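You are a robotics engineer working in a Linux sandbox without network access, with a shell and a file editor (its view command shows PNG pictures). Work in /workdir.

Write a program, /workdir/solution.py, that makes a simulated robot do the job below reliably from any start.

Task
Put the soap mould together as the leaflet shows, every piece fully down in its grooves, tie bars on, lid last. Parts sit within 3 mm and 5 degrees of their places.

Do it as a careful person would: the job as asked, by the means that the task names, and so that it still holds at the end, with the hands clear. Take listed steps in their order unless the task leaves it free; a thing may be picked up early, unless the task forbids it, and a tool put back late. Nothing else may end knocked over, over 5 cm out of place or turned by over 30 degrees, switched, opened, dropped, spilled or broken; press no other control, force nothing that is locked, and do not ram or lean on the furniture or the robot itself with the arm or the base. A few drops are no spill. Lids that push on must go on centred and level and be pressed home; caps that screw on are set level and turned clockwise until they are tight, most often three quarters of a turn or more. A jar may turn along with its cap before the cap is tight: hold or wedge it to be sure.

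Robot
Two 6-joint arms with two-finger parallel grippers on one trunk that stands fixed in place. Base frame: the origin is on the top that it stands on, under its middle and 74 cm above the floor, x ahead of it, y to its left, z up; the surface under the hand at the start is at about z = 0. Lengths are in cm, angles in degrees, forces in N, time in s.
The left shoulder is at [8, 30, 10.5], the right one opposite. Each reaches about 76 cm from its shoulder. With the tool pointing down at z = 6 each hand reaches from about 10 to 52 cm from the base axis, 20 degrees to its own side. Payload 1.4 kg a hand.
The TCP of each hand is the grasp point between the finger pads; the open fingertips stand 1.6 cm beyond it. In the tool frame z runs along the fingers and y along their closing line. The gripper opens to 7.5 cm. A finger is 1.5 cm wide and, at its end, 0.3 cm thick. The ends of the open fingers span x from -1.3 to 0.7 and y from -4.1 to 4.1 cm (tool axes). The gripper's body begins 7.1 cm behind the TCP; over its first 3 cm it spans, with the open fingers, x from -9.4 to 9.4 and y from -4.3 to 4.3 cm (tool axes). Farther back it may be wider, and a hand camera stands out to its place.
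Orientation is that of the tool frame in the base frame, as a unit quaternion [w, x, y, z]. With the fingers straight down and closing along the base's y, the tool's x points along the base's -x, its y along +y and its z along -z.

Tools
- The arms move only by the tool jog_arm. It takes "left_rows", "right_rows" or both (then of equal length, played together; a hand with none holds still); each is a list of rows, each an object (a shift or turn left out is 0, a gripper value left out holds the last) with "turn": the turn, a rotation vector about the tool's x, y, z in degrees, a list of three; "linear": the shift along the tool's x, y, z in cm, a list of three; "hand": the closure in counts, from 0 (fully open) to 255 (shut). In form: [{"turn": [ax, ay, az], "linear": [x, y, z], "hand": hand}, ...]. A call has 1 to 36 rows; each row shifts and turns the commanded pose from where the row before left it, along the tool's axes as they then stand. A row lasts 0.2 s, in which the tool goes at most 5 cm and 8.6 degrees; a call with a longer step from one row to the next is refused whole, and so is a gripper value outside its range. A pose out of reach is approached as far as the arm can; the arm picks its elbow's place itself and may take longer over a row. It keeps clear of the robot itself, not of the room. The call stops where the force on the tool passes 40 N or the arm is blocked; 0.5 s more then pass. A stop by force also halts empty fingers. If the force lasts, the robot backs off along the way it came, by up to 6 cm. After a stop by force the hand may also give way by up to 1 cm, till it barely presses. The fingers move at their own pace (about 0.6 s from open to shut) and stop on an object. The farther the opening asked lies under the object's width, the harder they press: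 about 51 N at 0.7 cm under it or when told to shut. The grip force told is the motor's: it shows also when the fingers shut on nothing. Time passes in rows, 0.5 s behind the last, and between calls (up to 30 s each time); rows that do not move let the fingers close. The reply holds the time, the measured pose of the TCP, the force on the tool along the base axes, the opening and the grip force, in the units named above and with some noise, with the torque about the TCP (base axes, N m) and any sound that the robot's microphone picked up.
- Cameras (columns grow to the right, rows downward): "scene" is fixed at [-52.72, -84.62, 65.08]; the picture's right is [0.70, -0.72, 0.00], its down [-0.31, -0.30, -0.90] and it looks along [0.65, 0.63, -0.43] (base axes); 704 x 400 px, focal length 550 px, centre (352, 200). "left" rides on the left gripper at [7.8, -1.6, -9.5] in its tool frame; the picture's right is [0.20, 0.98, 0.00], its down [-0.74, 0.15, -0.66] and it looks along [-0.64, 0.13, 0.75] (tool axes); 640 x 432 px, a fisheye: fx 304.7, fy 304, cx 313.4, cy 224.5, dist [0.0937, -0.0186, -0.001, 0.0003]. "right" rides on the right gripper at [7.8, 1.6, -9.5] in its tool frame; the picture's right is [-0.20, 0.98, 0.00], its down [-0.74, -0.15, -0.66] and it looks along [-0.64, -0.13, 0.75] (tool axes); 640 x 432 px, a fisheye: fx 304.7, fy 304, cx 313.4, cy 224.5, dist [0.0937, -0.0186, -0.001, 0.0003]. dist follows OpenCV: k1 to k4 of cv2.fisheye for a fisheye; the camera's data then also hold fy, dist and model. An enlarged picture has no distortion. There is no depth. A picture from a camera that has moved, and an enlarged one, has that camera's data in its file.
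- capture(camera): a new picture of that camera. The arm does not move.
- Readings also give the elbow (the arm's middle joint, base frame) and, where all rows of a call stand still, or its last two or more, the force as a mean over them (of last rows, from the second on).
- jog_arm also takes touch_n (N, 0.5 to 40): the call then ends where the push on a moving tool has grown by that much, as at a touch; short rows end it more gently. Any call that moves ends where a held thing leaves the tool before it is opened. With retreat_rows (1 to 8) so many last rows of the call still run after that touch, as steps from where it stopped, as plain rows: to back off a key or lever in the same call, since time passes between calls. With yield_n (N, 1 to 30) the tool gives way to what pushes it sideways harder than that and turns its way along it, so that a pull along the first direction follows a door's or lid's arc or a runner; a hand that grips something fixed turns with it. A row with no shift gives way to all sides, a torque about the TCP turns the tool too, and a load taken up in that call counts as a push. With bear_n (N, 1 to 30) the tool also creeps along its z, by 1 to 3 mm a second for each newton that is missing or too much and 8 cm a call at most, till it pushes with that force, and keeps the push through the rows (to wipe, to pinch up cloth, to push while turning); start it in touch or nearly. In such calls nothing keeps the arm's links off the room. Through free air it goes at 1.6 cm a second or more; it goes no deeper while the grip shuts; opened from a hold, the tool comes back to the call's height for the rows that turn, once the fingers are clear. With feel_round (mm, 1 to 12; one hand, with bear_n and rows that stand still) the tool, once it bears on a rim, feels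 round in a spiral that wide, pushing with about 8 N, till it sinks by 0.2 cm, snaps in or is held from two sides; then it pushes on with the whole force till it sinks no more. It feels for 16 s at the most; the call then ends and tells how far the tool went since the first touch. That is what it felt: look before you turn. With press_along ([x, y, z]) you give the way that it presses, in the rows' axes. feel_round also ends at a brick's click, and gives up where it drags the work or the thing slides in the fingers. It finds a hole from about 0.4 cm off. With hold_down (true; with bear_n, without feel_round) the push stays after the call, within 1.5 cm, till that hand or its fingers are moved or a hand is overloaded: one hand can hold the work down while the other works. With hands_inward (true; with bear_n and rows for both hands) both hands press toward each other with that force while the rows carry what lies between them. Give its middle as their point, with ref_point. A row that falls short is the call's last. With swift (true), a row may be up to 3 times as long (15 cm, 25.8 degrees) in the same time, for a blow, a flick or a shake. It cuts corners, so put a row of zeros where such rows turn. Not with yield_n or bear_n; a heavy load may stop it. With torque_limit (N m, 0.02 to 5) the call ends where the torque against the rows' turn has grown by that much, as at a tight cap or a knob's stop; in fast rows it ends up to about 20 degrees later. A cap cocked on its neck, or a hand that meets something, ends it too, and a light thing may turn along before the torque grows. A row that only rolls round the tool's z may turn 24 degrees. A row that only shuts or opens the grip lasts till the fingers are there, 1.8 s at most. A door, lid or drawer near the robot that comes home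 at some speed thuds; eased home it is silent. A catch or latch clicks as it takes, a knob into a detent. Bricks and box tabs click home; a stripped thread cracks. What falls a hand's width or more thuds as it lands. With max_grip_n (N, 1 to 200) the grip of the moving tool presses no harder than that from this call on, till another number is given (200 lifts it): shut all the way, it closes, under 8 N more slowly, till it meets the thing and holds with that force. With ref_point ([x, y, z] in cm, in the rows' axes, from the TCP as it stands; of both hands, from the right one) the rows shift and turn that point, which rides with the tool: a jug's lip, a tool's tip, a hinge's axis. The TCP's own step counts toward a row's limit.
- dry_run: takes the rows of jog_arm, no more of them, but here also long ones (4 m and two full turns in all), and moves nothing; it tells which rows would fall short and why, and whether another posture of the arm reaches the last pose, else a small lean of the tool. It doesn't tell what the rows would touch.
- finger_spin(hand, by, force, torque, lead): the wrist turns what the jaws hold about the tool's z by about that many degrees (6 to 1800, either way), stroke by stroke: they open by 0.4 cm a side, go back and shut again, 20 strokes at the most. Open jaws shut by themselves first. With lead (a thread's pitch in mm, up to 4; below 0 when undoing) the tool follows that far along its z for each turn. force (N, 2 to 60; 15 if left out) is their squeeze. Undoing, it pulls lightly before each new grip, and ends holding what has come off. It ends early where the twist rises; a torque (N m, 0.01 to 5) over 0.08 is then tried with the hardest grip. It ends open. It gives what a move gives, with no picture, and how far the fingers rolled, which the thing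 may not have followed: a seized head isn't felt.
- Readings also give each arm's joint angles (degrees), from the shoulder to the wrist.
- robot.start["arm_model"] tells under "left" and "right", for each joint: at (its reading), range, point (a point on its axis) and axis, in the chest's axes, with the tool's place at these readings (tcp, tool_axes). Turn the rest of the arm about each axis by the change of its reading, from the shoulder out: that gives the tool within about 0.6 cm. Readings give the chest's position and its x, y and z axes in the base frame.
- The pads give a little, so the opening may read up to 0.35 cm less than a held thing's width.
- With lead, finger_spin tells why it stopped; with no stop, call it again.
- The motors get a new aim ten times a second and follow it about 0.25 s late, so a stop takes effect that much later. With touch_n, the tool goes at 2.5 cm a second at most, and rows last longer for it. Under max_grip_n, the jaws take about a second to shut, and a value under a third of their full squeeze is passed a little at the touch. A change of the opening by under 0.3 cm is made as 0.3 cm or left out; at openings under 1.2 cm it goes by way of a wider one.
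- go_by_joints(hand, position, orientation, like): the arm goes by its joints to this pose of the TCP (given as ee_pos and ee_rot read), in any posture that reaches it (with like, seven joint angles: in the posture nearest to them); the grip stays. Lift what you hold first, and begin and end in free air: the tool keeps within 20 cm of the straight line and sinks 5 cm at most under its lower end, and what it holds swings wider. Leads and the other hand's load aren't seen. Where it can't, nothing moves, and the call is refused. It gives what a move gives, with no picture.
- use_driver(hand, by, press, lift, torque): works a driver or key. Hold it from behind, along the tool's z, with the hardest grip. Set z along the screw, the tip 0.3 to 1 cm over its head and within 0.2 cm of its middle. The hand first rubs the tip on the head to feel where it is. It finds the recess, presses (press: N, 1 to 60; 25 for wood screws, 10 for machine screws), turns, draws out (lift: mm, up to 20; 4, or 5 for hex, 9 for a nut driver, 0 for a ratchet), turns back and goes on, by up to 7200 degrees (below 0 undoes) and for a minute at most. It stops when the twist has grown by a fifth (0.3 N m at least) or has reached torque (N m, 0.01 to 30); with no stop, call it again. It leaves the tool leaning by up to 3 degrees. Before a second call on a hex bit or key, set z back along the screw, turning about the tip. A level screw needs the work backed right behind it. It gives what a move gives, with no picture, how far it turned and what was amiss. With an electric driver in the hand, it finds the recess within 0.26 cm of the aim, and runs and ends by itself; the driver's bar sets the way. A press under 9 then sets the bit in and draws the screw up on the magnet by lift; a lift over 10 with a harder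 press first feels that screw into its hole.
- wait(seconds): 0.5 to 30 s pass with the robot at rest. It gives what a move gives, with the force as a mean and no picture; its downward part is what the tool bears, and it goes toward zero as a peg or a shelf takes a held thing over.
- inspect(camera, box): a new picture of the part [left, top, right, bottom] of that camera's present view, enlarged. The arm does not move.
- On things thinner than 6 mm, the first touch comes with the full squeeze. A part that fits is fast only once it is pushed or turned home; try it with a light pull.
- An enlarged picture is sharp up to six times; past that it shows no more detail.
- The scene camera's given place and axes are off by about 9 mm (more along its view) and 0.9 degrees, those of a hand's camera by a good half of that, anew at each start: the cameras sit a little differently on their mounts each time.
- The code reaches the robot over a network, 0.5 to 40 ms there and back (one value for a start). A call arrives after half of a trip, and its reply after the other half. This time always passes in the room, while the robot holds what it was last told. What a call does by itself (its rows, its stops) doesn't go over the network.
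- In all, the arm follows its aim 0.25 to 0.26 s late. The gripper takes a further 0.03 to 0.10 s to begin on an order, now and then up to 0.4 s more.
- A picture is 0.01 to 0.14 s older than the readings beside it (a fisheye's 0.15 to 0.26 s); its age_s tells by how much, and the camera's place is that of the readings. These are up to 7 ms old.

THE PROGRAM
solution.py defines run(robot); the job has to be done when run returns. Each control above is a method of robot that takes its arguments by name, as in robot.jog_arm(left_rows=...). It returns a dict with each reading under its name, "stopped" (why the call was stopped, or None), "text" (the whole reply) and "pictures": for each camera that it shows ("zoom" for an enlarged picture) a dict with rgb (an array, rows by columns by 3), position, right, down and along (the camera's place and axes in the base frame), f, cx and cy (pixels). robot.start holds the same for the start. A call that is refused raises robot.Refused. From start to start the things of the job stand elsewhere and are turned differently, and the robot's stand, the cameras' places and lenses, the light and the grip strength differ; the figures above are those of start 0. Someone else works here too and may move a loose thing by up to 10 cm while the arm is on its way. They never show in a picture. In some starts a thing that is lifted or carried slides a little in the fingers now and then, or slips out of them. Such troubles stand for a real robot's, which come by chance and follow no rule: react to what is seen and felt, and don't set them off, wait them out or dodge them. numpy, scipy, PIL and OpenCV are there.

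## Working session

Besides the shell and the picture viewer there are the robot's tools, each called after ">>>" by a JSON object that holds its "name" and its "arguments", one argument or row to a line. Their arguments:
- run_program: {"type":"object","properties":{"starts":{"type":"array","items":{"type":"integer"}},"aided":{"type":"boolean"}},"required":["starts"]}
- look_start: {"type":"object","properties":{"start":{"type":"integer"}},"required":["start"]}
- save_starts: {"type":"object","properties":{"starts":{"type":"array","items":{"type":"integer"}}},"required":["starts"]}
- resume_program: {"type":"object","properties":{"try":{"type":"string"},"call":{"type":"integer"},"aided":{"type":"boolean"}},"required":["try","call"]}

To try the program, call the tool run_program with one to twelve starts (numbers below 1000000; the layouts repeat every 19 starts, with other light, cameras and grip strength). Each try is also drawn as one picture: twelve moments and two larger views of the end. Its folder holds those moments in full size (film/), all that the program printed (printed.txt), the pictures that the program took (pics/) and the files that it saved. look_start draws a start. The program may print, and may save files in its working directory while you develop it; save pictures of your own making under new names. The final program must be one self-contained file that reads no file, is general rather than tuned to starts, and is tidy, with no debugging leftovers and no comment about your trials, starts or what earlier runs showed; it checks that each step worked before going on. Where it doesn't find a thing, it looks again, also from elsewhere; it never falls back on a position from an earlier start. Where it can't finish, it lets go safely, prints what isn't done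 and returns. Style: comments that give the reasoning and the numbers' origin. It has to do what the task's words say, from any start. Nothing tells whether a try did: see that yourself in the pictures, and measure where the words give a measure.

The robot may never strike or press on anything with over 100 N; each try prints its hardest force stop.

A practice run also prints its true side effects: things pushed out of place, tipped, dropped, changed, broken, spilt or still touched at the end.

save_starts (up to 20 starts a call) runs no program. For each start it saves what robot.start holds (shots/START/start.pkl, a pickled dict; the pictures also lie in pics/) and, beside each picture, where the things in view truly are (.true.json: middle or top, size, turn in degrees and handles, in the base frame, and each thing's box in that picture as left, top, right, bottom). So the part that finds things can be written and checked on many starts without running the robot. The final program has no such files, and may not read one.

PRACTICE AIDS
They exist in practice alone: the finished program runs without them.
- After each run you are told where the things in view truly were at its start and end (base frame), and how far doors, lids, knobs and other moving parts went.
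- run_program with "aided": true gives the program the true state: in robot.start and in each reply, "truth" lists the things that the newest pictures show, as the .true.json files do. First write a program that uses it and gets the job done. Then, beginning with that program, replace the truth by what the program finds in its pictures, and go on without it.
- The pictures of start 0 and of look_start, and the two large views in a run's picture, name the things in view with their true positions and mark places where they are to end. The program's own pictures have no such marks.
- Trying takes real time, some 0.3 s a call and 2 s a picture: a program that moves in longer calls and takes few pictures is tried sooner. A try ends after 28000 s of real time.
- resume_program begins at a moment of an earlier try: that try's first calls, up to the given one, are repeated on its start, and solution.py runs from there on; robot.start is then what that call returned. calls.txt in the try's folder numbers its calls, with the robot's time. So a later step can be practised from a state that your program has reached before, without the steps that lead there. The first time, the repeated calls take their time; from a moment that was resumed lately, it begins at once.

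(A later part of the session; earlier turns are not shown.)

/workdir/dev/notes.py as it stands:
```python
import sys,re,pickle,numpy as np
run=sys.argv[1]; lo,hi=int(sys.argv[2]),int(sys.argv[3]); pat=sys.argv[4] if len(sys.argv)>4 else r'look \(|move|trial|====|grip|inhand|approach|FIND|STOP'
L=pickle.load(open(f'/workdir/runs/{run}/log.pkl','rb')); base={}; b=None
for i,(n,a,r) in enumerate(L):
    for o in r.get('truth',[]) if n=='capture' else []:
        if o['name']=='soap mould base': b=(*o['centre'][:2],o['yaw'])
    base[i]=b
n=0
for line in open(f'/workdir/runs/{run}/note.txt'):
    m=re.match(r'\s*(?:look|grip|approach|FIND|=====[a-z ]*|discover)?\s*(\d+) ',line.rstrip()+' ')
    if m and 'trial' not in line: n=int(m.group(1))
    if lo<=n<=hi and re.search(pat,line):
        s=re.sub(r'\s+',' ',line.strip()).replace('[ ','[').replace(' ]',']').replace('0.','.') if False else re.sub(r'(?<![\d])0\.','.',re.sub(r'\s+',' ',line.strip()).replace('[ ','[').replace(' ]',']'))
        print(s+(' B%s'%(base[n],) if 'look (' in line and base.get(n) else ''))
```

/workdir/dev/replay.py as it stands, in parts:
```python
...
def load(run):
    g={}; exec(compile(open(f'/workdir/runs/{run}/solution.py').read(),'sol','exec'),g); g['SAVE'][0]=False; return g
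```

```bash
cd /workdir; grep -h "trial" runs/019_start22/note.txt runs/019_start39/note.txt | awk '{printf "%s%s ", substr($2,1,1), $4}'; echo; python3 dev/notes.py 019_start22 345 386 'look \(|trial|hop' | cut -c1-130; python3 - <<'E'
import pickle,numpy as np
L=pickle.load(open('/workdir/runs/019_start22/log.pkl','rb'))
for i in range(364,384):
    n,a,r=L[i]
    if n=='jog_arm': print(i,r['right_joint angles'],r['right_ee_pos'],r['right_ee_rot'])
    elif n=='capture': print(i,'cam',r['pictures']['right']['position'],r['pictures']['right']['right'])
E
```

```text
T0.35 T0.18 F0.80 T-0.05 T-0.26 T0.46 T-0.25 T0.48 T-0.00 T0.41 T0.07 T0.49 T0.05 F0.52 F0.58 F0.73 F0.52 F1.16 F0.53 F0.53 T0.13 T0.23 T0.41 T-0.02 T0.07 T-0.12 T0.10 T0.36 T0.44 T-0.10 T0.26 T-0.07 T0.21 T0.19 T0.26 T0.06 T0.08 T0.17 F0.59 F0.55 F0.66 F0.58 F0.96 F1.24 F0.55 T0.49 T0.17 T0.49 T0.02 T-0.32 T-0.06 
345 look (.24 .12) far [.15 .22 9.41] near [.15 .08 9.41] roll .2 F [. -.9 -.3] tilt [-.5 1.1] ERR [. -.1 -.05] tilt 1/0 B(25.8, 6
hop 346 [1 1 1 1 1 1] [.39 10.12 -11.29 11.12 1.31 .44] miss [-.17 -.07 -1.04 .69 .19 .11]
hop 347 [1 1 1 1 0 0] [.24 .45 .42 -.09 . .] miss [-.16 -.11 .75 -.42 -.04 .]
hop 348 [1 0 0 0 0 0] [.14 . . . . .] miss [.04 .05 -.09 .14 . .11]
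350 look (.04 .07) far [-.35 -.01 6.1] near [-.17 .07 7.94] roll .2 F [-.2 -.6 .3] tilt [-.5 1.] ERR [.05 -.02 .01] tilt 12/11 B(2
hop 351 [1 1 1 1 0 0] [-. -.52 .1 -.37 . .] miss [.05 .52 -.27 .13 .09 .]
hop 352 [1 1 1 1 0 0] [-.01 -.52 .28 -.14 . .] miss [.01 .52 -.13 .14 .04 .03]
hop 353 [1 1 1 1 0 0] [-. -.55 .18 -.18 . .] miss [. .12 -.16 -.05 . .]
355 look (-.01 .07) far [-.17 .05 6.44] near [-.01 .12 8.18] roll .2 F [.8 2.2 .4] tilt [-.5 1.1] ERR [.04 .02 .] tilt 11/10 B(25.
hop 356 [1 0 0 0 0 0] [-.07 . . . . .] miss [.03 -.01 .2 -.35 .08 .02]
358 look (-.02 .07) far [-.15 .05 6.39] near [. .12 8.1] roll .2 F [1. 1.9 .4] tilt [-.4 1.1] ERR [.04 .03 -.06] tilt 11/10 B(25.8
hop 359 [1 0 0 0 0 0] [-.07 . . . . .] miss [.07 -.08 .18 -.14 .1 .]
361 look (.01 .10) far [-.21 .04 6.35] near [-.05 .13 8.07] roll .3 F [1.2 1.8 .6] tilt [-.4 1.1] ERR [.05 -.02 .] tilt 11/10 B(25
hop 362 [1 0 0 0 0 0] [-.07 . . . . .] miss [.07 .02 -.12 .06 .03 .]
hop 363 [1 0 0 0 0 0] [-.05 . . . . .] miss [.05 .01 . -. . -.01]
hop 364 [1 0 0 0 0 0] [-.05 . . . . .] miss [.05 . . . . .]
hop 365 [1 0 0 0 0 0] [-.05 . . . . .] miss [-. .1 -.13 .09 .08 .]
hop 366 [1 0 0 0 0 0] [.05 . . . . .] miss [-.05 -.15 .25 -.19 . .03]
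trial False lag .52
hop 368 [1 1 1 1 1 1] [.1 -.34 -2.42 2.87 -.1 -.72] miss [.13 .26 -.46 .53 .28 -.02]
370 look (.07 .07) far [-.3 -.01 6.5] near [-.14 -.03 8.23] roll -.0 F [.8 1.5 1.] tilt [-.4 1.1] ERR [.09 -.02 -.04] tilt 11/10 B
hop 371 [1 0 0 0 0 0] [.11 . . . . .] miss [-.09 .04 -.1 . .25 .09]
hop 372 [1 0 0 0 0 0] [.2 . . . . .] miss [-.2 . .15 -.33 -.25 .]
hop 373 [1 0 0 0 0 0] [.09 . . . . .] miss [-.09 . .02 -.01 . .]
hop 374 [1 0 0 0 0 0] [.09 . . . . .] miss [.06 .01 -.05 .04 . .04]
hop 375 [1 0 0 0 0 0] [-.06 . . . . .] miss [.06 -.14 .44 -.17 .05 .]
377 look (.11 .09) far [-.3 .19 6.37] near [-.14 .15 8.09] roll .1 F [1.4 1.6 1.5] tilt [-.4 1.1] ERR [.12 -. -.08] tilt 11/10 B(2
hop 378 [1 0 0 0 0 0] [-.15 . . . . .] miss [.15 . -.04 . .33 .07]
380 look (.07 .06) far [-.3 .16 6.37] near [-.15 .13 8.09] roll .0 F [1.9 1.9 .1] tilt [-.4 1.1] ERR [.06 -.06 -.08] tilt 11/10 B(
hop 381 [1 0 0 0 0 0] [-.11 . . . . .] miss [.11 .04 -.08 -.01 .19 .09]
383 look (.09 .10) far [-.31 .15 6.37] near [-.15 .13 8.09] roll .0 F [1.2 1.4 .8] tilt [-.4 1.1] ERR [.01 .01 -.07] tilt 11/10 B(
hop 384 [1 0 0 0 0 0] [-.1 . . . . .] miss [.1 .03 -.08 -.01 .17 .02]
trial False lag .58
hop 386 [1 1 1 1 1 1] [-.34 -.72 -1.79 2.85 -.36 -.33] miss [-.18 .2 -.97 .63 .14 -.55]
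hop 387 [1 0 0 0 0 0] [.28 . . . . .] miss [-.21 -.27 .91 -.59 -.06 .12]
hop 388 [1 0 0 0 0 0] [.17 . . . . .] miss [.12 -.22 .25 -.22 . .33]
hop 389 [1 0 0 0 0 0] [-.15 . . . . .] miss [.11 .15 -.27 .21 . -.03]
364 [55.1, 21.8, 0.0, 75.8, 59.8, 89.2, 0.5] [29.86, 4.65, 13.86] [0.17, -0.451, 0.87, 0.098]
365 [55.0, 21.8, 0.0, 75.8, 59.8, 89.2, 0.5] [29.94, 4.61, 13.86] [0.17, -0.45, 0.871, 0.097]
366 [55.2, 21.8, 0.0, 75.8, 59.8, 89.3, 0.6] [29.8, 4.68, 13.89] [0.171, -0.451, 0.87, 0.098]
367 [55.2, 21.6, 0.0, 78.8, 56.5, 89.2, 0.6] [29.92, 4.91, 12.73] [0.174, -0.45, 0.87, 0.1]
368 [55.4, 21.6, 0.0, 75.7, 60.0, 89.3, -0.2] [29.69, 4.67, 14.01] [0.172, -0.458, 0.867, 0.096]
369 cam [22.35 -3.48 19.76] [-0.7051  0.7035  0.0894]
371 [55.4, 21.6, 0.0, 75.8, 60.0, 89.3, -0.2] [29.68, 4.68, 14.01] [0.172, -0.458, 0.867, 0.096]
372 [55.4, 21.5, 0.0, 76.0, 59.6, 89.1, -0.2] [29.68, 4.78, 13.95] [0.172, -0.458, 0.866, 0.099]
373 [55.4, 21.5, 0.0, 76.0, 59.6, 89.1, -0.2] [29.67, 4.78, 13.95] [0.172, -0.458, 0.866, 0.099]
374 [55.6, 21.5, 0.0, 76.0, 59.6, 89.1, -0.1] [29.57, 4.85, 13.97] [0.172, -0.459, 0.866, 0.099]
375 [55.4, 21.5, 0.0, 76.2, 59.6, 89.1, -0.1] [29.62, 4.69, 13.89] [0.172, -0.458, 0.867, 0.098]
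376 cam [22.29 -3.45 19.62] [-0.7052  0.703   0.0929]
378 [55.4, 21.4, 0.0, 76.2, 59.6, 89.3, 0.0] [29.66, 4.66, 13.89] [0.172, -0.457, 0.867, 0.097]
379 cam [22.31 -3.46 19.62] [-0.703   0.7053  0.0911]
381 [55.3, 21.4, 0.0, 76.2, 59.6, 89.3, 0.0] [29.71, 4.66, 13.87] [0.172, -0.456, 0.868, 0.097]
382 cam [22.33 -3.48 19.62] [-0.7024  0.7059  0.0912]
```

```bash
cd /workdir; ls; wc -l src/*.py dev/*.py; cat dev/mk.sh
```

```text
__pycache__
dev
mont.py
old
pics
runs
shots
solution.py
src
start0
   101 src/a_geom.py
   162 src/b_shapes.py
   164 src/c_vision.py
   183 src/d_world.py
   298 src/e_hand.py
    98 src/f_find.py
   156 src/g_seat.py
   398 src/h_job.py
     4 src/z_run.py
    18 dev/back.py
    35 dev/base0.py
    11 dev/calib.py
    34 dev/calib2.py
    23 dev/cam.py
    21 dev/col.py
    22 dev/col2.py
    39 dev/dims.py
    36 dev/dims2.py
    33 dev/drag.py
    13 dev/e1.py
    24 dev/e2.py
    11 dev/e3.py
    45 dev/e4.py
    32 dev/e5.py
     4 dev/ed.py
    20 dev/es.py
     7 dev/es2.py
    41 dev/fing.py
    19 dev/gather.py
    98 dev/harness.py
    19 dev/hc.py
    24 dev/held.py
     8 dev/held2.py
    18 dev/ih.py
    11 dev/j1.py
    17 dev/j2.py
     9 dev/j3.py
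    18 dev/jl.py
    41 dev/kin.py
    34 dev/lag.py
    31 dev/lib.py
    10 dev/mo.py
    14 dev/notes.py
    21 dev/pins.py
    54 dev/planes.py
    10 dev/rch.py
    20 dev/reach.py
     8 dev/reach2.py
    26 dev/replay.py
    16 dev/snap.py
    15 dev/st.py
    23 dev/stub.py
    19 dev/t1.py
     7 dev/t2.py
    26 dev/t3.py
    30 dev/tf.py
     9 dev/tf2.py
    29 dev/tf3.py
    26 dev/tools.py
    11 dev/tr.py
     9 dev/v1.py
    22 dev/views.py
    26 dev/watch.py
    34 dev/x1.py
    46 dev/x2.py
    69 dev/x3.py
    11 dev/x4.py
    21 dev/x5.py
     5 dev/z1.py
  2997 total
#!/bin/bash
cd /workdir; cat src/[a-z]_*.py dev/tools.py dev/harness.py "$@" > solution.py; python3 -m py_compile solution.py && wc -l solution.py
```

```bash
cd /workdir; cat src/a_geom.py src/b_shapes.py
```

```text
import cv2
import numpy as np
from scipy.linalg import block_diag


# ---------------------------------------------------------------- rigid motions
# A pose is a 4 x 4 matrix in cm. A twist is (shift in cm, rotation vector in radians).

DEG = np.pi / 180
UP = np.array([0.0, 0.0, 1.0])


def unit(v):
    v = np.asarray(v, float)
    return v / np.maximum(np.linalg.norm(v, axis=-1, keepdims=True), 1e-12)


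def rot(vector):
    return cv2.Rodrigues(np.asarray(vector, float).reshape(3))[0]


def rotvec(R):
    v = np.array([R[2, 1] - R[1, 2], R[0, 2] - R[2, 0], R[1, 0] - R[0, 1]]) / 2
    sine, cosine = np.linalg.norm(v), (np.trace(R) - 1) / 2
    if cosine < -0.99:
        return cv2.Rodrigues(np.ascontiguousarray(R))[0].ravel()
    return v * np.arctan2(sine, cosine) / max(sine, 1e-12)


def nearest_rotation(M):
    u, _, vt = np.linalg.svd(np.asarray(M, float))
    return u @ vt


def pose(R=np.eye(3), p=(0, 0, 0)):
    T = np.eye(4)
    T[:3, :3], T[:3, 3] = R, p
    return T


def shift(x=0.0, y=0.0, z=0.0):
    return pose(p=(x, y, z))


def turn(x=0.0, y=0.0, z=0.0):
    """A turn by a rotation vector in degrees."""
    return pose(rot(np.array([x, y, z]) * DEG))


def inv(T):
    return pose(T[:3, :3].T, -T[:3, :3].T @ T[:3, 3])


def apply(T, points):
    return np.asarray(points, float) @ T[:3, :3].T + T[:3, 3]


def from_twist(t):
    return pose(rot(t[3:]), t[:3])


def to_twist(T):
    return np.r_[T[:3, 3], rotvec(T[:3, :3])]


def carry(T):
    """Converts a twist in the axes of T into a twist in the axes that T is given in."""
    R = T[:3, :3]
    return np.block([[R, np.cross(T[:3, 3], R.T).T], [np.zeros((3, 3)), R]])


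def blend(A, B, share):
    """The pose on the straight way from A to B."""
    return pose(A[:3, :3] @ rot(share * rotvec(A[:3, :3].T @ B[:3, :3])),
                A[:3, 3] + share * (B[:3, 3] - A[:3, 3]))


def gap(A, B):
    """Distance (cm) and angle (degrees) between two poses."""
    t = to_twist(inv(A) @ B)
    return np.linalg.norm(t[:3]), np.linalg.norm(t[3:]) / DEG


def heading(T):
    return np.arctan2(T[1, 0], T[0, 0]) / DEG


def upright(T):
    """The level pose on the table below T, with its heading."""
    return shift(*T[:2, 3]) @ turn(z=heading(T))


def wrap(angle, period=360.0):
    return (angle + period / 2) % period - period / 2


def spread(x, y, z, about_x, about_y, about_z):
    """Standard deviations of a twist, given in cm and degrees."""
    return np.array([x, y, z, about_x * DEG, about_y * DEG, about_z * DEG])


# ---------------------------------------------------------------- the parts
# Sizes in cm, measured on enlarged pictures of the kit. Every part has its origin in the middle
# of its underside, x along its length, y through its thickness and z up.

BASE_SIZE = (37.0, 15.0, 2.6)
SIDE_SIZE = (33.0, 1.4, 7.3)
END_SIZE = (9.6, 0.975, 6.0)
DIVIDER_SIZE = (9.6, 0.35, 5.45)
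TIE_SIZE = (12.8, 2.2, 1.5)
LID_SIZE = (27.8, 11.3, 1.0)
PLAY = 0.1  # a groove is this much wider and longer than its side
GROOVE_Y, GROOVE_FLOOR = 4.95, 1.2
SLOT_DEPTH, SLOT_PITCH, END_X = 0.6, 4.414, 13.535
END_SLOT, DIVIDER_SLOT = 1.1, 0.5
PIN_X, PIN_WIDTH, PIN_TOP = 15.3, 0.8, 9.2
MOULD_TOP = BASE_SIZE[2] + END_SIZE[2]
KNOB_WIDTH, KNOB_TOP = 2.7, 4.0
BOARD_TOP, HOLDER_TOP = 1.4, 3.0  # the two blue boards, and the wooden holders on them

# Colours of upward faces as the hand cameras show them; only their differences are used.
PAINT = dict(table=(128, 118, 103), beech=(142, 110, 76), pine=(170, 147, 105), white=(208, 210, 212),
             red=(165, 77, 76), blue=(73, 98, 117), walnut=(87, 65, 51), grip=(58, 58, 58))
WALL, NOOK = -0.35, -1.0  # log brightness of an upright face, and of a face inside a groove


def taper(low, high, z, paint, nooks=()):
    """A piece between two rectangles (x limits, y limits) at the heights z. nooks names its
    faces inside grooves: 0 to 5 for -x, +x, -y, +y, -z, +z."""
    corners = [[[(sorted(r[0])[i], sorted(r[1])[j], h) for r, h in zip((low, high), z)]
                for j in (0, 1)] for i in (0, 1)]
    shade = np.array([WALL, WALL, WALL, WALL, NOOK, 0.0]) * (paint != 'grip')
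    shade[list(nooks)] = NOOK
    return np.array(corners, float), np.log(PAINT[paint]) + shade[:, None]


def block(x, y, z, paint, nooks=()):
    return taper((x, y), (x, y), z, paint, nooks)


def around(middle, width):
    return middle - width / 2, middle + width / 2


class Shape:
    """A part as a union of six-faced pieces, with points along its outer edges. Round details
    are given as rough pieces (lumps), which hide things but have no edges to fit. glare is how much
    brighter or darker than expected the light may make a face."""

    def __init__(self, pieces, lumps=(), bevel=0.03, glare=0.25):
        corners = np.array([p[0] for p in [*pieces, *lumps]])
        self.tones = np.array([p[1] for p in [*pieces, *lumps]])
        self.solid, self.bevel, self.glare = len(pieces), bevel, glare
        self.bounds = np.array([corners.reshape(-1, 3).min(0), corners.reshape(-1, 3).max(0)])
        body = corners[:max(self.solid, 1)].reshape(-1, 3)  # the bounds without the lumps
        self.body = np.array([body.min(0), body.max(0)])
        faces = np.concatenate([np.moveaxis(corners, 1 + axis, 1) for axis in range(3)], 1)
        middles = faces.mean((2, 3))
        self.normals = unit(np.cross(faces[:, :, 1, 1] - faces[:, :, 0, 0], faces[:, :, 1, 0] - faces[:, :, 0, 1]))
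        self.normals *= np.sign((self.normals * (middles - middles.mean(1, keepdims=True))).sum(2, keepdims=True))
        self.offsets = (self.normals * middles).sum(2)
        planes = np.rint(200 * np.dstack([self.normals, self.offsets])).astype(int).reshape(-1, 4)
        self.planes = np.unique(planes, axis=0, return_inverse=True)[1].reshape(-1, 6)

        rows = [np.zeros((0, 13))]
        for piece, normals in zip(corners[:self.solid], self.normals):
            for a, b, c in ((0, 1, 2), (1, 2, 0), (2, 0, 1)):
                for i, j in ((0, 0), (0, 1), (1, 0), (1, 1)):
                    start, end = piece.transpose(a, b, c, 3)[:, i, j]
                    along, n1, n2 = unit(end - start), normals[2 * b + i], normals[2 * c + j]
                    p = start + np.arange(0.08, np.linalg.norm(end - start) - 0.079, 0.08)[:, None] * along
                    # A piece's edge is an edge of the part where its three other quadrants are empty.
                    p = p[np.all([self.distance(p + 0.01 * d, self.solid) > 0 for d in (n1 + n2, n1 - n2, n2 - n1)], 0)]
                    rows.append(np.c_[p, np.tile(np.r_[along, n1, n2, len(rows)], (len(p), 1))])
        rows = np.vstack(rows)
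        self.points, self.along, self.face1, self.face2 = (rows[:, k:k + 3] for k in (0, 3, 6, 9))
        self.edge = rows[:, 12].astype(int)
        self.short = np.bincount(self.edge)[self.edge] < 16

    def distance(self, points, pieces=None):
        """How far points lie outside the part at least; below 0 inside."""
        return (np.tensordot(points, self.normals[:pieces], (1, 2)) - self.offsets[:pieces]).max(2).min(1)

    def cast(self, origin, rays):
        """For rays from one point: the distance to the part, the piece and the face that they meet."""
        reach = np.full(len(rays), np.inf)
        piece, face = np.zeros(len(rays), int), np.zeros(len(rays), int)
        t = (self.bounds - origin)[:, None] / np.where(rays == 0, 1e-12, rays)
        near = np.flatnonzero(np.maximum(t.min(0).max(1), 0) <= t.max(0).min(1))
        if len(near):
            rate = np.tensordot(self.normals.swapaxes(0, 1), rays[near], (2, 1))
            t = (self.offsets - self.normals @ origin).T[:, :, None] / np.where(rate == 0, 1e-12, rate)
            enter, leave = np.where(rate < 0, t, -np.inf), np.where(rate < 0, np.inf, t).min(0)
            first = enter.max(0)
            first[(first > leave) | (first < 0)] = np.inf
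            k, n = first.argmin(0), np.arange(len(near))
            reach[near], piece[near], face[near] = first[k, n], k, enter[:, k, n].argmax(0)
        return reach, piece, face


def plain(size, paint, **details):
    return Shape([block(around(0, size[0]), around(0, size[1]), (0, size[2]), paint)], **details)


def base_shape():
    length, width, height = BASE_SIZE
    rise, half = (GROOVE_FLOOR, height), (SIDE_SIZE[0] + PLAY) / 2
    inner, outer = around(GROOVE_Y, SIDE_SIZE[1] + PLAY)
    return Shape([block(around(0, length), around(0, width), (0, GROOVE_FLOOR), 'beech', [5]),
                  block((-half, half), (-inner, inner), rise, 'beech', [2, 3]),
                  block((-half, half), (outer, width / 2), rise, 'beech', [2]),
                  block((-half, half), (-outer, -width / 2), rise, 'beech', [3]),
                  block((half, length / 2), around(0, width), rise, 'beech', [0]),
                  block((-half, -length / 2), around(0, width), rise, 'beech', [1])])


def side_shape():
    """Its slots face -y."""
    length, thick, height = SIDE_SIZE
    slots = [around(-END_X, END_SLOT),
             *[around(k * SLOT_PITCH, DIVIDER_SLOT) for k in range(-2, 3)],
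             around(END_X, END_SLOT)]
    teeth = np.r_[-length / 2, np.ravel(slots), length / 2].reshape(-1, 2)
    back = SLOT_DEPTH - thick / 2
    pieces = [block(around(0, length), (back, thick / 2), (0, height), 'pine', [2])]
    pieces += [block(x, (-thick / 2, back), (0, height), 'pine', [f for f in (0, 1) if abs(x[f]) < length / 2])
               for x in teeth]
    pins = [block(around(x, PIN_WIDTH), around(0, PIN_WIDTH), (height, PIN_TOP), 'beech') for x in (-PIN_X, PIN_X)]
    return Shape(pieces, pins)


def lid_shape():
    knob = block(around(0, KNOB_WIDTH), around(0, KNOB_WIDTH), (LID_SIZE[2], KNOB_TOP), 'walnut')
    return plain(LID_SIZE, 'pine', lumps=[knob], bevel=0.1)


def rack_shape():
    """The board with the slotted block that the dividers and end boards stand in."""
    return Shape([block(around(0, 35), around(0, 23), (0, BOARD_TOP), 'blue'),
                  block(around(0.25, 31.5), around(5, 11.6), (BOARD_TOP, HOLDER_TOP), 'beech')], bevel=0.1)


def stand_shape():
    """The board with the two holders that the sides stand in."""
    holders = [block(around(x, 3), (2.45, 11.8), (BOARD_TOP, HOLDER_TOP), 'beech') for x in (-11.1, 11.1)]
    return Shape([block(around(0, 35), around(0, 25), (0, BOARD_TOP), 'blue'), *holders], bevel=0.1)


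# Sections through a finger in the tool's axes: z, the limits in x, and the thickness.
FINGER = [(-5.0, (-5.2, 0.75), 2.34), (-1.0, (-2.5, 0.72), 0.72), (0.9, (-1.12, 0.73), 0.39), (1.6, (-0.38, 0.7), 0.28)]


def finger_shape(sign):
    """The finger on this side of y, with its pad at y = 0; the lump is its carriage."""
    pieces = [taper((a[1], (0, sign * a[2])), (b[1], (0, sign * b[2])), (a[0], b[0]), 'grip')
              for a, b in zip(FINGER, FINGER[1:])]
    return Shape(pieces, [block((-5.5, 1.0), (0, sign * 2.6), (-7.1, FINGER[0][0]), 'grip')], 0.05)


def palm_shape():
    return Shape([], [block((-9.4, 2.5), (-6.5, 6.5), (-9.0, -6.5), 'grip')])
```

```bash
cd /workdir; cat src/e_hand.py
```

```text
# ---------------------------------------------------------------- the arms

JOINTS = [0, 1, 3, 4, 5, 6]  # of the seven readings the third never moves
BACKLASH = np.array([0.11, 0.035, 0.01, 0.01, 0.04, 0.035]) * DEG  # how far a moving link trails its reading
DEAD_BAND = 0.2 * DEG  # how far the first joint's link trails its command, at least
FIRST_JOINT, LAST_JOINT = np.eye(6)[[0, 5]]
# The first joint follows small steps; the others stick and then jump by half a degree. So a
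# correction uses the first of these sets of joints that will do.
JOINT_SETS = np.array([[1, 0, 0, 0, 0, 0], [1, 0, 0, 0, 0, 1], [1, 1, 1, 1, 0, 0], [1, 1, 1, 1, 0, 1], [1, 1, 1, 1, 1, 1]])
FULL_OPENING = 7.5
# Sizes of the arm's errors: the joints' zeros, their sag for each N m, the seat of the whole arm,
# and a slack of the tool that changes from move to move.
SLACK = spread(0.07, 0.07, 0.07, 0.17, 0.17, 0.17)
ARM_DOUBT = np.r_[np.full(6, 1.8 * DEG), np.array([0.1, 0.15, 0.15, 0.7, 0.7, 0.5]) * DEG,
                  spread(0.7, 0.4, 0.4, 0.5, 0.9, 0.5), SLACK]
FINGERS, PALM = (finger_shape(-1), finger_shape(1)), palm_shape()
BODY = np.array([(x, y, -7.1) for x in np.linspace(-9.4, 9.4, 11) for y in np.linspace(-4.3, 4.3, 5)])


class Trouble(Exception):
    """A step did not come out as it should."""


def aimed(lean):
    """A tool that points down and leans ahead along x, with its camera behind it."""
    return turn(y=180 - lean)


def read_pose(position, quaternion):
    w, vector = quaternion[0], np.array(quaternion[1:], float)
    return pose(rot(2 * np.arctan2(np.linalg.norm(vector), w) * unit(vector)), position)


def camera_pose(data):
    return pose(nearest_rotation(np.array([data['right'], data['down'], data['along']]).T), data['position'])


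class Hand:
    """One arm. Its poses are true ones: the readings with the learned errors added."""

    def __init__(self, world, robot, side):
        self.world, self.robot, self.side = world, robot, side
        model, chest = robot.start['arm_model'][side], np.array(robot.start['chest position'])
        self.home, self.points = np.array(model['at'])[JOINTS] * DEG, np.array(model['point'])[JOINTS] + chest
        self.axes, self.limits = unit(np.array(model['axis'])[JOINTS]), np.array(model['range'])[JOINTS].T * DEG
        self.home_tool = pose(nearest_rotation(np.array(model['tool_axes']).T), model['tcp'] + chest)
        self.foot = shift(*self.points[0])
        self.at = world.reserve(ARM_DOUBT)
        self.slack = slice(self.at.stop - 6, self.at.stop)

        self.reading = read_pose(robot.start[side + '_ee_pos'], robot.start[side + '_ee_rot'])
        self.command, self.joints = self.reading, self.home
        self.lead, self.trail = 0.0, np.eye(4)  # what the command has beyond the tool: in the first joint, and else
        self.held, self.width, self.gripped = None, 0.0, None  # a part, and its width and pose when it was taken
        self.camera = Thing(world, side + ' camera')
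        self.camera.put(self, inv(self.reading) @ camera_pose(robot.start['pictures'][side]),
                        spread(0.35, 0.35, 0.8, 0.5, 0.5, 0.5))
        self.fingers = [Thing(world, side + ' finger', shape, 'grip') for shape in FINGERS]
        self.palm = Thing(world, side + ' palm', PALM, 'grip')
        self.palm.put(self, np.eye(4), np.zeros(6))
        self.read(robot.start)

    # ---- geometry

    def chain(self, joints):
        """The tool's pose at these joint angles, and the joints' axes and points."""
        R, p, axes, points = np.eye(3), np.zeros(3), [], []
        for axis, point, angle in zip(self.axes, self.points, joints - self.home):
            axes.append(R @ axis)
            points.append(R @ point + p)
            R = R @ rot(axis * angle)
            p = points[-1] - R @ point
        return pose(R, p) @ self.home_tool, np.array(axes), np.array(points)

    def loads(self, joints):
        """The torques of the arm's weight (N m), from rough masses of its links."""
        tool, axes, points = self.chain(joints)
        middles = np.array([points[0], points[1:3].mean(0), points[2:4].mean(0), points[3], points[4],
                            apply(tool, (-3.5, 0, -9))])
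        weights = np.array([0, 13, 10, 4.5, 4, 7])[:, None] * -UP / 100
        return np.array([np.cross(middles[j:] - points[j], weights[j:]).sum(0) @ axes[j] for j in range(6)])

    def inverse(self, goal, joints, limits):
        """Joint angles for a pose of the bare model, and by how much they miss it (cm; 3 degrees count as one)."""
        scale = np.array([1, 1, 1, 20, 20, 20])
        for _ in range(40):
            tool, axes, points = self.chain(joints)
            miss = scale * np.r_[goal[:3, 3] - tool[:3, 3], rotvec(goal[:3, :3] @ tool[:3, :3].T)]
            slope = scale[:, None] * np.c_[np.cross(axes, tool[:3, 3] - points), axes].T
            pinned = np.where(joints <= limits[0], miss @ slope < 0, (joints >= limits[1]) & (miss @ slope > 0))
            slope[:, pinned] = 0
            step = np.linalg.solve(slope.T @ slope + 0.1 * np.eye(6), miss @ slope)
            joints = np.clip(joints + step / max(1, np.abs(step).max() / 0.4), *limits)
            if np.abs(step).max() < 1e-4:
                break
        return joints, np.linalg.norm(miss)

    def errors(self):
        zeros, sag, seat, slack = self.world.state[self.at].reshape(4, 6)
        return zeros, sag, self.foot @ from_twist(seat) @ inv(self.foot), from_twist(slack)

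    def true_pose(self, joints):
        zeros, sag, seat, slack = self.errors()
        return seat @ self.chain(joints + zeros + sag * self.load)[0] @ slack

    @property
    def pose(self):
        return self.true_pose(self.joints)

    def slope(self):
        zeros, sag = self.errors()[:2]
        tool, axes, points = self.chain(self.joints + zeros + sag * self.load)
        by_joint = np.c_[np.cross(axes, tool[:3, 3] - points) @ tool[:3, :3], axes @ tool[:3, :3]].T
        slope = np.zeros((6, len(self.world.state)))
        slope[:, self.at] = np.c_[by_joint, by_joint * self.load, carry(inv(tool) @ self.foot), np.eye(6)]
        return slope

    def solve(self, goal, near=None, margin=0.7):
        """The joint readings that bring the tool to a true pose, and by how much they miss it."""
        zeros, sag, seat, slack = self.errors()
        if near is None:
            out = goal[:3, 3] - self.points[0]
            bearing = np.arctan2(out[1], out[0])
            near = np.r_[bearing, self.home[1:5], np.clip(wrap(bearing / DEG - heading(goal) + 180), -110, 110) * DEG]
        limits = self.limits + np.array([[margin], [-margin]]) * DEG
        for _ in range(2):
            error = zeros + sag * self.loads(near)
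            joints, miss = self.inverse(inv(seat) @ goal @ inv(slack), near + error, limits + error)
            near = joints - error
        return near, miss

    def reaches(self, *poses, margin=3.0):
        return all(self.solve(goal, margin=margin)[1] < 0.05 for goal in poses)

    def room(self, tool, opening, apart=()):
        """The least distance of the hand in this pose from the table and from things."""
        fingers = [shape.points[::6] + (0, sign * opening / 2, 0) for sign, shape in zip((-1, 1), FINGERS)]
        points = apply(tool, np.vstack([BODY, *fingers]))
        return min(points[:, 2].min(), self.world.room(points, apart))

    # ---- readings

    def place(self, reading):
        """Takes in a new reading of the tool. The farther it has moved, the less of its slack is known."""
        distance, angle = gap(self.reading, reading)
        keep = np.exp(-0.005 - distance / 20 - angle / 40)
        self.world.loosen(self.slack, SLACK * np.sqrt(1 - keep ** 2), keep)
        self.reading, self.motors = reading, self.inverse(reading, self.motors, self.limits + [[-1], [1]])[0]
        self.joints = np.clip(self.joints, self.motors - BACKLASH, self.motors + BACKLASH)
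        self.load = self.loads(self.joints)

    def read(self, reply):
        self.motors = np.array(reply[self.side + '_joint angles'])[JOINTS] * DEG
        self.place(read_pose(reply[self.side + '_ee_pos'], reply[self.side + '_ee_rot']))
        self.opening, self.squeeze = reply[self.side + '_width'], reply[self.side + '_finger_force']
        self.force = np.array(reply[self.side + '_wrist_force'])
        for sign, finger in zip((-1, 1), self.fingers):
            finger.put(self, shift(y=sign * self.opening / 2), spread(0.02, 0.02, 0.02, 0, 0, 0))

    def capture(self):
        data = self.robot.capture(camera=self.side)['pictures'][self.side]
        self.place(camera_pose(data) @ inv(self.camera.rest))
        return Picture(data)

    def enlarge(self, picture, spot, size):
        """An enlarged picture of size cm round a point, or None if the camera doesn't show that."""
        seen = apply(inv(self.camera.pose), spot)
        pixel = picture.project(seen)
        if seen[2] < 1 or not picture.shows(pixel, 15):
            return None
        half = np.clip(picture.f[0] * size / 2 / np.linalg.norm(seen), 50, 110)
        middle = np.clip(pixel, half, picture.size - half)
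        box = [int(v) for v in np.r_[middle - half, middle + half]]
        return Picture(self.robot.inspect(camera=self.side, box=box)['pictures']['zoom'])

    def look(self, *spots, size=8.0, picture=None):
        """Improves the world from a new picture, and from enlarged ones round spots (thing, point).
        Returns the fit; things that are not where they were thought to be have no say in it."""
        pictures = [picture or self.capture()]
        traced = [thing for thing in self.world.known() if thing.paint != 'grip']
        fit = self.agree(pictures, traced)
        closer = [p for p in (self.enlarge(pictures[0], apply(spot[0].pose, spot[1]), size) for spot in spots) if p]
        if closer and fit.traced:
            fit.pictures = pictures + closer
            fit.refine((3.0, 1.8))
        fit.accept()
        return fit

    def agree(self, pictures, traced):
        """The fit of as many of these things as agree with the pictures."""
        while True:
            fit = Fit(self.world, self.camera, pictures, traced).search().refine()
            if fit.support()[0] < 0.6 and traced:
                first = fit.support()[0], fit.step
                fit.move(-fit.step)
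                if fit.search(2.5).refine().support()[0] < first[0]:
                    fit.move(first[1] - fit.step)
                    fit.refine((3.0, 1.8))
            wrong = [thing for thing in traced if fit.belief(thing) < 0.3]
            if not wrong:
                return fit
            fit.undo()
            traced = [thing for thing in traced if thing not in wrong]

    # ---- motion

    def trim(self):
        """Learns what friction and sag now keep the tool from its command. This is for free air only."""
        here = self.chain(self.joints + self.lead * FIRST_JOINT)[0]
        if gap(here, self.command)[0] > 2.5:  # too much for friction: the robot has cut the command short
            self.command = here
        self.trail = inv(here) @ self.command

    def play(self, path, opening=None, **options):
        """Moves through joint readings, a row each."""
        rows = []
        for last, joints in zip([self.joints, *path], path):
            self.lead = np.clip(self.lead + 10 * (joints[0] - last[0]), -DEAD_BAND, DEAD_BAND)
            rows.append(self.chain(joints + self.lead * FIRST_JOINT)[0] @ self.trail)
        return self.send(rows, opening, **options)

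    def send(self, commands, opening=None, rest=1, **options):
        """Sends commanded poses as rows. Returns why the arm stopped early, or None."""
        rows = []
        for command in commands:
            distance, angle = gap(self.command, command)
            count = int(max(distance / 4.8, angle / 8.3)) + 1  # a row's limits are 5 cm and 8.6 degrees
            for between in [blend(self.command, command, (k + 1) / count) for k in range(count)]:
                step = to_twist(inv(self.command) @ between)
                rows.append({'linear': step[:3].tolist(), 'turn': (step[3:] / DEG).tolist()})
                self.command = between
        rows += [{} for _ in range(rest)]
        if opening is not None:
            rows[0]['hand'] = int(round(255 * (1 - opening / FULL_OPENING)))
        for first in range(0, len(rows), 36):
            reply = self.robot.jog_arm(**{self.side + '_rows': rows[first:first + 36]}, **options)
            self.read(reply)
            if reply['stopped']:
                self.command = self.reading
                return reply['stopped']

    def course(self, poses, pace, start=None):
        """Joint readings along straight lines through true poses, at pace cm a row."""
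        path, last = [self.joints], self.pose if start is None else start
        for goal in poses:
            distance, angle = gap(last, goal)
            count = int(max(distance / pace, angle / (2 * pace))) + 1
            for k in range(count):
                path.append(self.solve(blend(last, goal, (k + 1) / count), path[-1])[0])
            last = goal
        return path[1:]

    def line(self, *poses, pace=2.0, **options):
        return self.play(self.course(poses, pace), **options)

    def swing(self, goal, pace=3.0, **options):
        """Goes a long way: evenly in the joints, which keeps within their ranges, but with an
        even change of height and lean."""
        start, end = self.pose, self.solve(goal)[0]
        distance, angle = gap(start, goal)
        count = int(max(distance / pace, angle / (2 * pace), np.abs(end - self.joints).max() / DEG / 8)) + 1
        path = []
        for share in np.arange(1, count + 1) / count:
            joints = self.joints + share * (end - self.joints)
            between = upright(self.true_pose(joints)) @ blend(inv(upright(start)) @ start, inv(upright(goal)) @ goal, share)
            path.append(self.solve(between, joints)[0])
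        return self.play(path, **options)

    def hop(self, joints, moved=JOINT_SETS[-1]):
        """Goes to these readings from 1 cm above, and with the last joint from one side. Friction
        then holds the joints back alike each time, and as it will when the tool is lowered."""
        above = self.solve(shift(z=1) @ self.true_pose(joints), joints)[0]
        detour = moved * ((above - joints) * [0, 1, 1, 1, 0, 0] - 1.2 * DEG * LAST_JOINT)
        return self.play([joints + share * detour for share in (1, 1, 0.5, 0)] if detour.any() else [joints])

    def steer(self, errors, tries=5):
        """Corrects the pose in free air till all of errors(pose of the tool) are under 1."""
        for _ in range(tries):
            now = errors(self.pose)
            if np.abs(now).max() < 1:
                break
            slope = np.array([errors(self.true_pose(self.joints + 1e-3 * e)) - now for e in np.eye(6)]).T / 1e-3
            for moved in JOINT_SETS:
                step = np.linalg.solve((slope * moved).T @ (slope * moved) + 100 * np.eye(6), -now @ slope * moved)
                if np.abs(now + slope @ step).max() < 0.95:
                    break
            self.trim()
            self.hop(np.clip(self.joints + step, *self.limits), moved)
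        self.trim()

    def relax(self):
        """Stops pushing against whatever the hand has met."""
        self.play([self.joints])

    def grip(self, opening, **options):
        self.send([], opening, rest=5, **options)
```

```bash
cd /workdir; cat src/g_seat.py
```

```text
# ---------------------------------------------------------------- putting a held part into its place
# The arm is too soft to slide a part that it presses on, and a blocked part must not be forced.
# So a part is lined up by eye just above its place and lowered lightly. If it doesn't sink, it
# is lifted and tried again a little aside. A slant lets one corner go in before the other.


class Seating:
    """Poses are the held part's in the frame of its seat, both turned so that x points away from
    the camera: the part has a far end at +x and a near end at -x."""

    def __init__(self, job, hand, seat, half, attempt):
        self.job, self.hand, self.part, self.seat, self.attempt = job, hand, hand.held, seat, attempt
        self.flip = turn(z=180 * (self.part.local[0, 0] > 0))
        self.far, self.middle, self.near = np.outer([half, 0, -half], [1, 0, 0])
        self.in_view = True  # whether the pictures show enough of the part to tell a slip
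        self.seen = None  # the command at the last look

    def now(self, tool=None):
        return inv(self.seat()) @ (self.hand.pose if tool is None else tool) @ self.part.local @ self.flip

    def at(self, end):
        return apply(self.now(), end)

    def tool(self, target):
        return self.seat() @ target @ self.flip @ inv(self.part.local)

    def slanted(self, end, x, z, slant, far_y=0.0, near_y=0.0):
        """The pose with this end moved by x and z, the far end sloping down, and the ends moved aside."""
        aside = shift(y=(far_y + near_y) / 2) @ turn(z=(far_y - near_y) / (2 * self.far[0]) / DEG)
        return aside @ shift(end[0] + x, 0, z) @ turn(y=slant) @ shift(-end[0])

    def move(self, *targets, pace):
        self.job.go(self.hand, *map(self.tool, targets), pace=pace)

    def look(self, *ends):
        if self.seen is not self.hand.command:
            self.seen = self.hand.command
            self.job.look_at_mould(self.hand, *[(self.part, apply(self.flip, end)) for end in ends], slips=self.in_view)

    def arrive(self, height):
        self.job.fly(self.hand, self.tool(height))
        self.look()

    def align(self, target, far_limits, near_limits, ends=()):
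        """Corrects till a picture shows both ends within their limits of the target, or for a while."""
        def errors(tool):
            now = self.now(tool)
            off = apply(now, [self.far, self.near]) - apply(target, [self.far, self.near])
            return np.r_[(off / [far_limits, near_limits]).ravel(), now[2, 1] / (1.3 * DEG)]
        self.hand.steer(lambda tool: errors(tool) / 1.5, 3)
        for _ in range(4):
            self.look(*ends)
            done = np.abs(errors(self.hand.pose)).max() < 1
            self.hand.steer(errors)
            if done:
                return

    def hover(self, target):
        self.job.check(self.hand, self.hand.hop(self.hand.solve(self.tool(target), self.hand.joints)[0]))

    def sinks(self, end, *steps):
        """Lowers the part from where it is, and tells whether this end followed. In free air it does
        within 3 mm; the steps are long enough to leave it over 7 mm behind if it is blocked."""
        targets = [step @ self.now() for step in steps]
        self.move(*targets, pace=0.4)
        limit = apply(targets[-1], end)[2] + 0.5
        if self.at(end)[2] < limit:
            self.look()  # the readings don't show it if the part has turned in the fingers
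        return self.at(end)[2] < limit

    def down(self):
        """Lowers a part that has entered, in steps. It is led 3 mm too far, which the soft arm turns into a few newtons."""
        for wiggle in (0.0, 1.5, -1.5):
            height = self.now()[2, 3]
            for z in np.linspace(height, -0.3, int(max(height, 0) / 1.8) + 2)[1:]:
                self.move(shift(z=z) @ turn(y=wiggle), pace=0.5)
                if self.now()[2, 3] > z + 0.8:
                    break
            else:
                return
            self.move(shift(z=0.5) @ self.now(), pace=0.3)


def seat_side(seating):
    """The far corner goes into the groove short of its end. Sliding it up to that end brings the
    near corner over the groove, and the walls guide the lower edge as it comes level."""
    s, rim = seating, BASE_SIZE[2] - GROOVE_FLOOR
    s.arrive(s.slanted(s.far, -0.8, rim + 4, 4))
    for y in (0, 0.06, -0.06, 0, 0.12, -0.12, 0.18, -0.18):  # steps under the 1 mm of play
        above = s.slanted(s.far, -0.8, rim + 0.7, 4, y, y)
        s.hover(above)
        s.align(above, (0.4, 0.035, 0.3), (0.4, 0.15, 0.6))
        if s.sinks(s.far, shift(z=-rim - 0.5)):
            break
    else:
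        raise Trouble('the side would not go into its groove')
    for push in (0.3, 0.6, 0.9):
        s.move(s.slanted(s.far, push, 0.2, 4), s.slanted(s.far, push, 0.1, 1), s.slanted(s.far, 0.1, -0.2, 0), pace=0.3)
        s.look()
        if s.at(s.near)[2] < rim - 0.5:
            return
        s.move(s.slanted(s.far, 0.0, 0.0, 4), pace=0.4)
    raise Trouble('the side would not go into its groove')


def seat_plate(seating):
    """The far corner goes into its slot first. The loose far side then leans away by up to 5 mm,
    which leaves the near corner a wide way in, 3 mm short of its slot's bottom."""
    s, rim = seating, MOULD_TOP - BASE_SIZE[2]
    s.arrive(shift(z=rim + 3))
    # A corner that was too far back may have sunk beside the side, so a new attempt begins farther ahead.
    for x, y in ((0, 0), (0, 0.07), (-0.25, -0.07), (-0.25, 0.03), (-0.1, 0.14), (-0.1, -0.14), (-0.45, 0)):
        above = s.slanted(s.far, x - 0.2 + 0.2 * (s.attempt % 2), rim + 0.5, 10, y, y)
        s.hover(above)
        s.align(above, (0.13, 0.04, 0.25), (0.3, 0.1, 0.5), [s.far])
        if s.sinks(s.far, shift(z=-1.1), shift(0.3 - x, 0, -1.65)):
            break
    else:
        raise Trouble(f'the {s.part.name} would not go into the far slot')
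    s.in_view, far_y = False, y
    for k, (x, y) in enumerate(((0, 0), (0, 0.07), (0.25, -0.07), (0.4, 0.02), (0.25, 0.14), (0.25, -0.14))):
        above = s.slanted(s.near, x + 0.25, rim + 0.5, 10, far_y, y)
        if k:
            s.hover(above)
        s.align(above, (1.0, 0.1, 0.7), (1.0, 0.04, 0.4))
        if s.sinks(s.near, shift(z=-1.5)):
            s.move(s.slanted(s.near, 0.1, rim - 2.2, 0), pace=0.4)
            return
    raise Trouble(f'the {s.part.name} would not go into the near slot')


def seat_tie(seating):
    """The pins' chamfers catch a hole from 2 mm off, so the bar goes onto both at once."""
    s, rim = seating, GROOVE_FLOOR + PIN_TOP - MOULD_TOP
    s.arrive(shift(z=rim + 3))
    for x, y in ((0, 0), (-0.2, 0), (0.2, 0), (0, 0.15), (0, -0.15), (-0.4, 0), (0.4, 0)):
        above = shift(x, y, rim + 0.5)
        s.hover(above)
        s.align(above, (0.1, 0.07, 0.3), (0.1, 0.07, 0.3))
        if s.sinks(s.middle, shift(z=-1.6)):
            return
    raise Trouble('the tie bar would not go onto its pins')


def seat_lid(seating):
    """The tie bars leave the lid 3 mm at each end; below them it is lined up once more."""
    s, rim = seating, TIE_SIZE[2]
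    s.arrive(shift(z=rim + 3))
    for x in (0, 0.25, -0.25):
        above = shift(x, 0, rim + 0.6)
        s.hover(above)
        s.align(above, (0.12, 0.12, 0.4), (0.12, 0.12, 0.4))
        if s.sinks(s.middle, shift(z=-rim - 0.1)):
            s.align(shift(z=0.5), (0.12, 0.12, 0.4), (0.12, 0.12, 0.4))
            return
    raise Trouble('the lid would not go between the tie bars')
```

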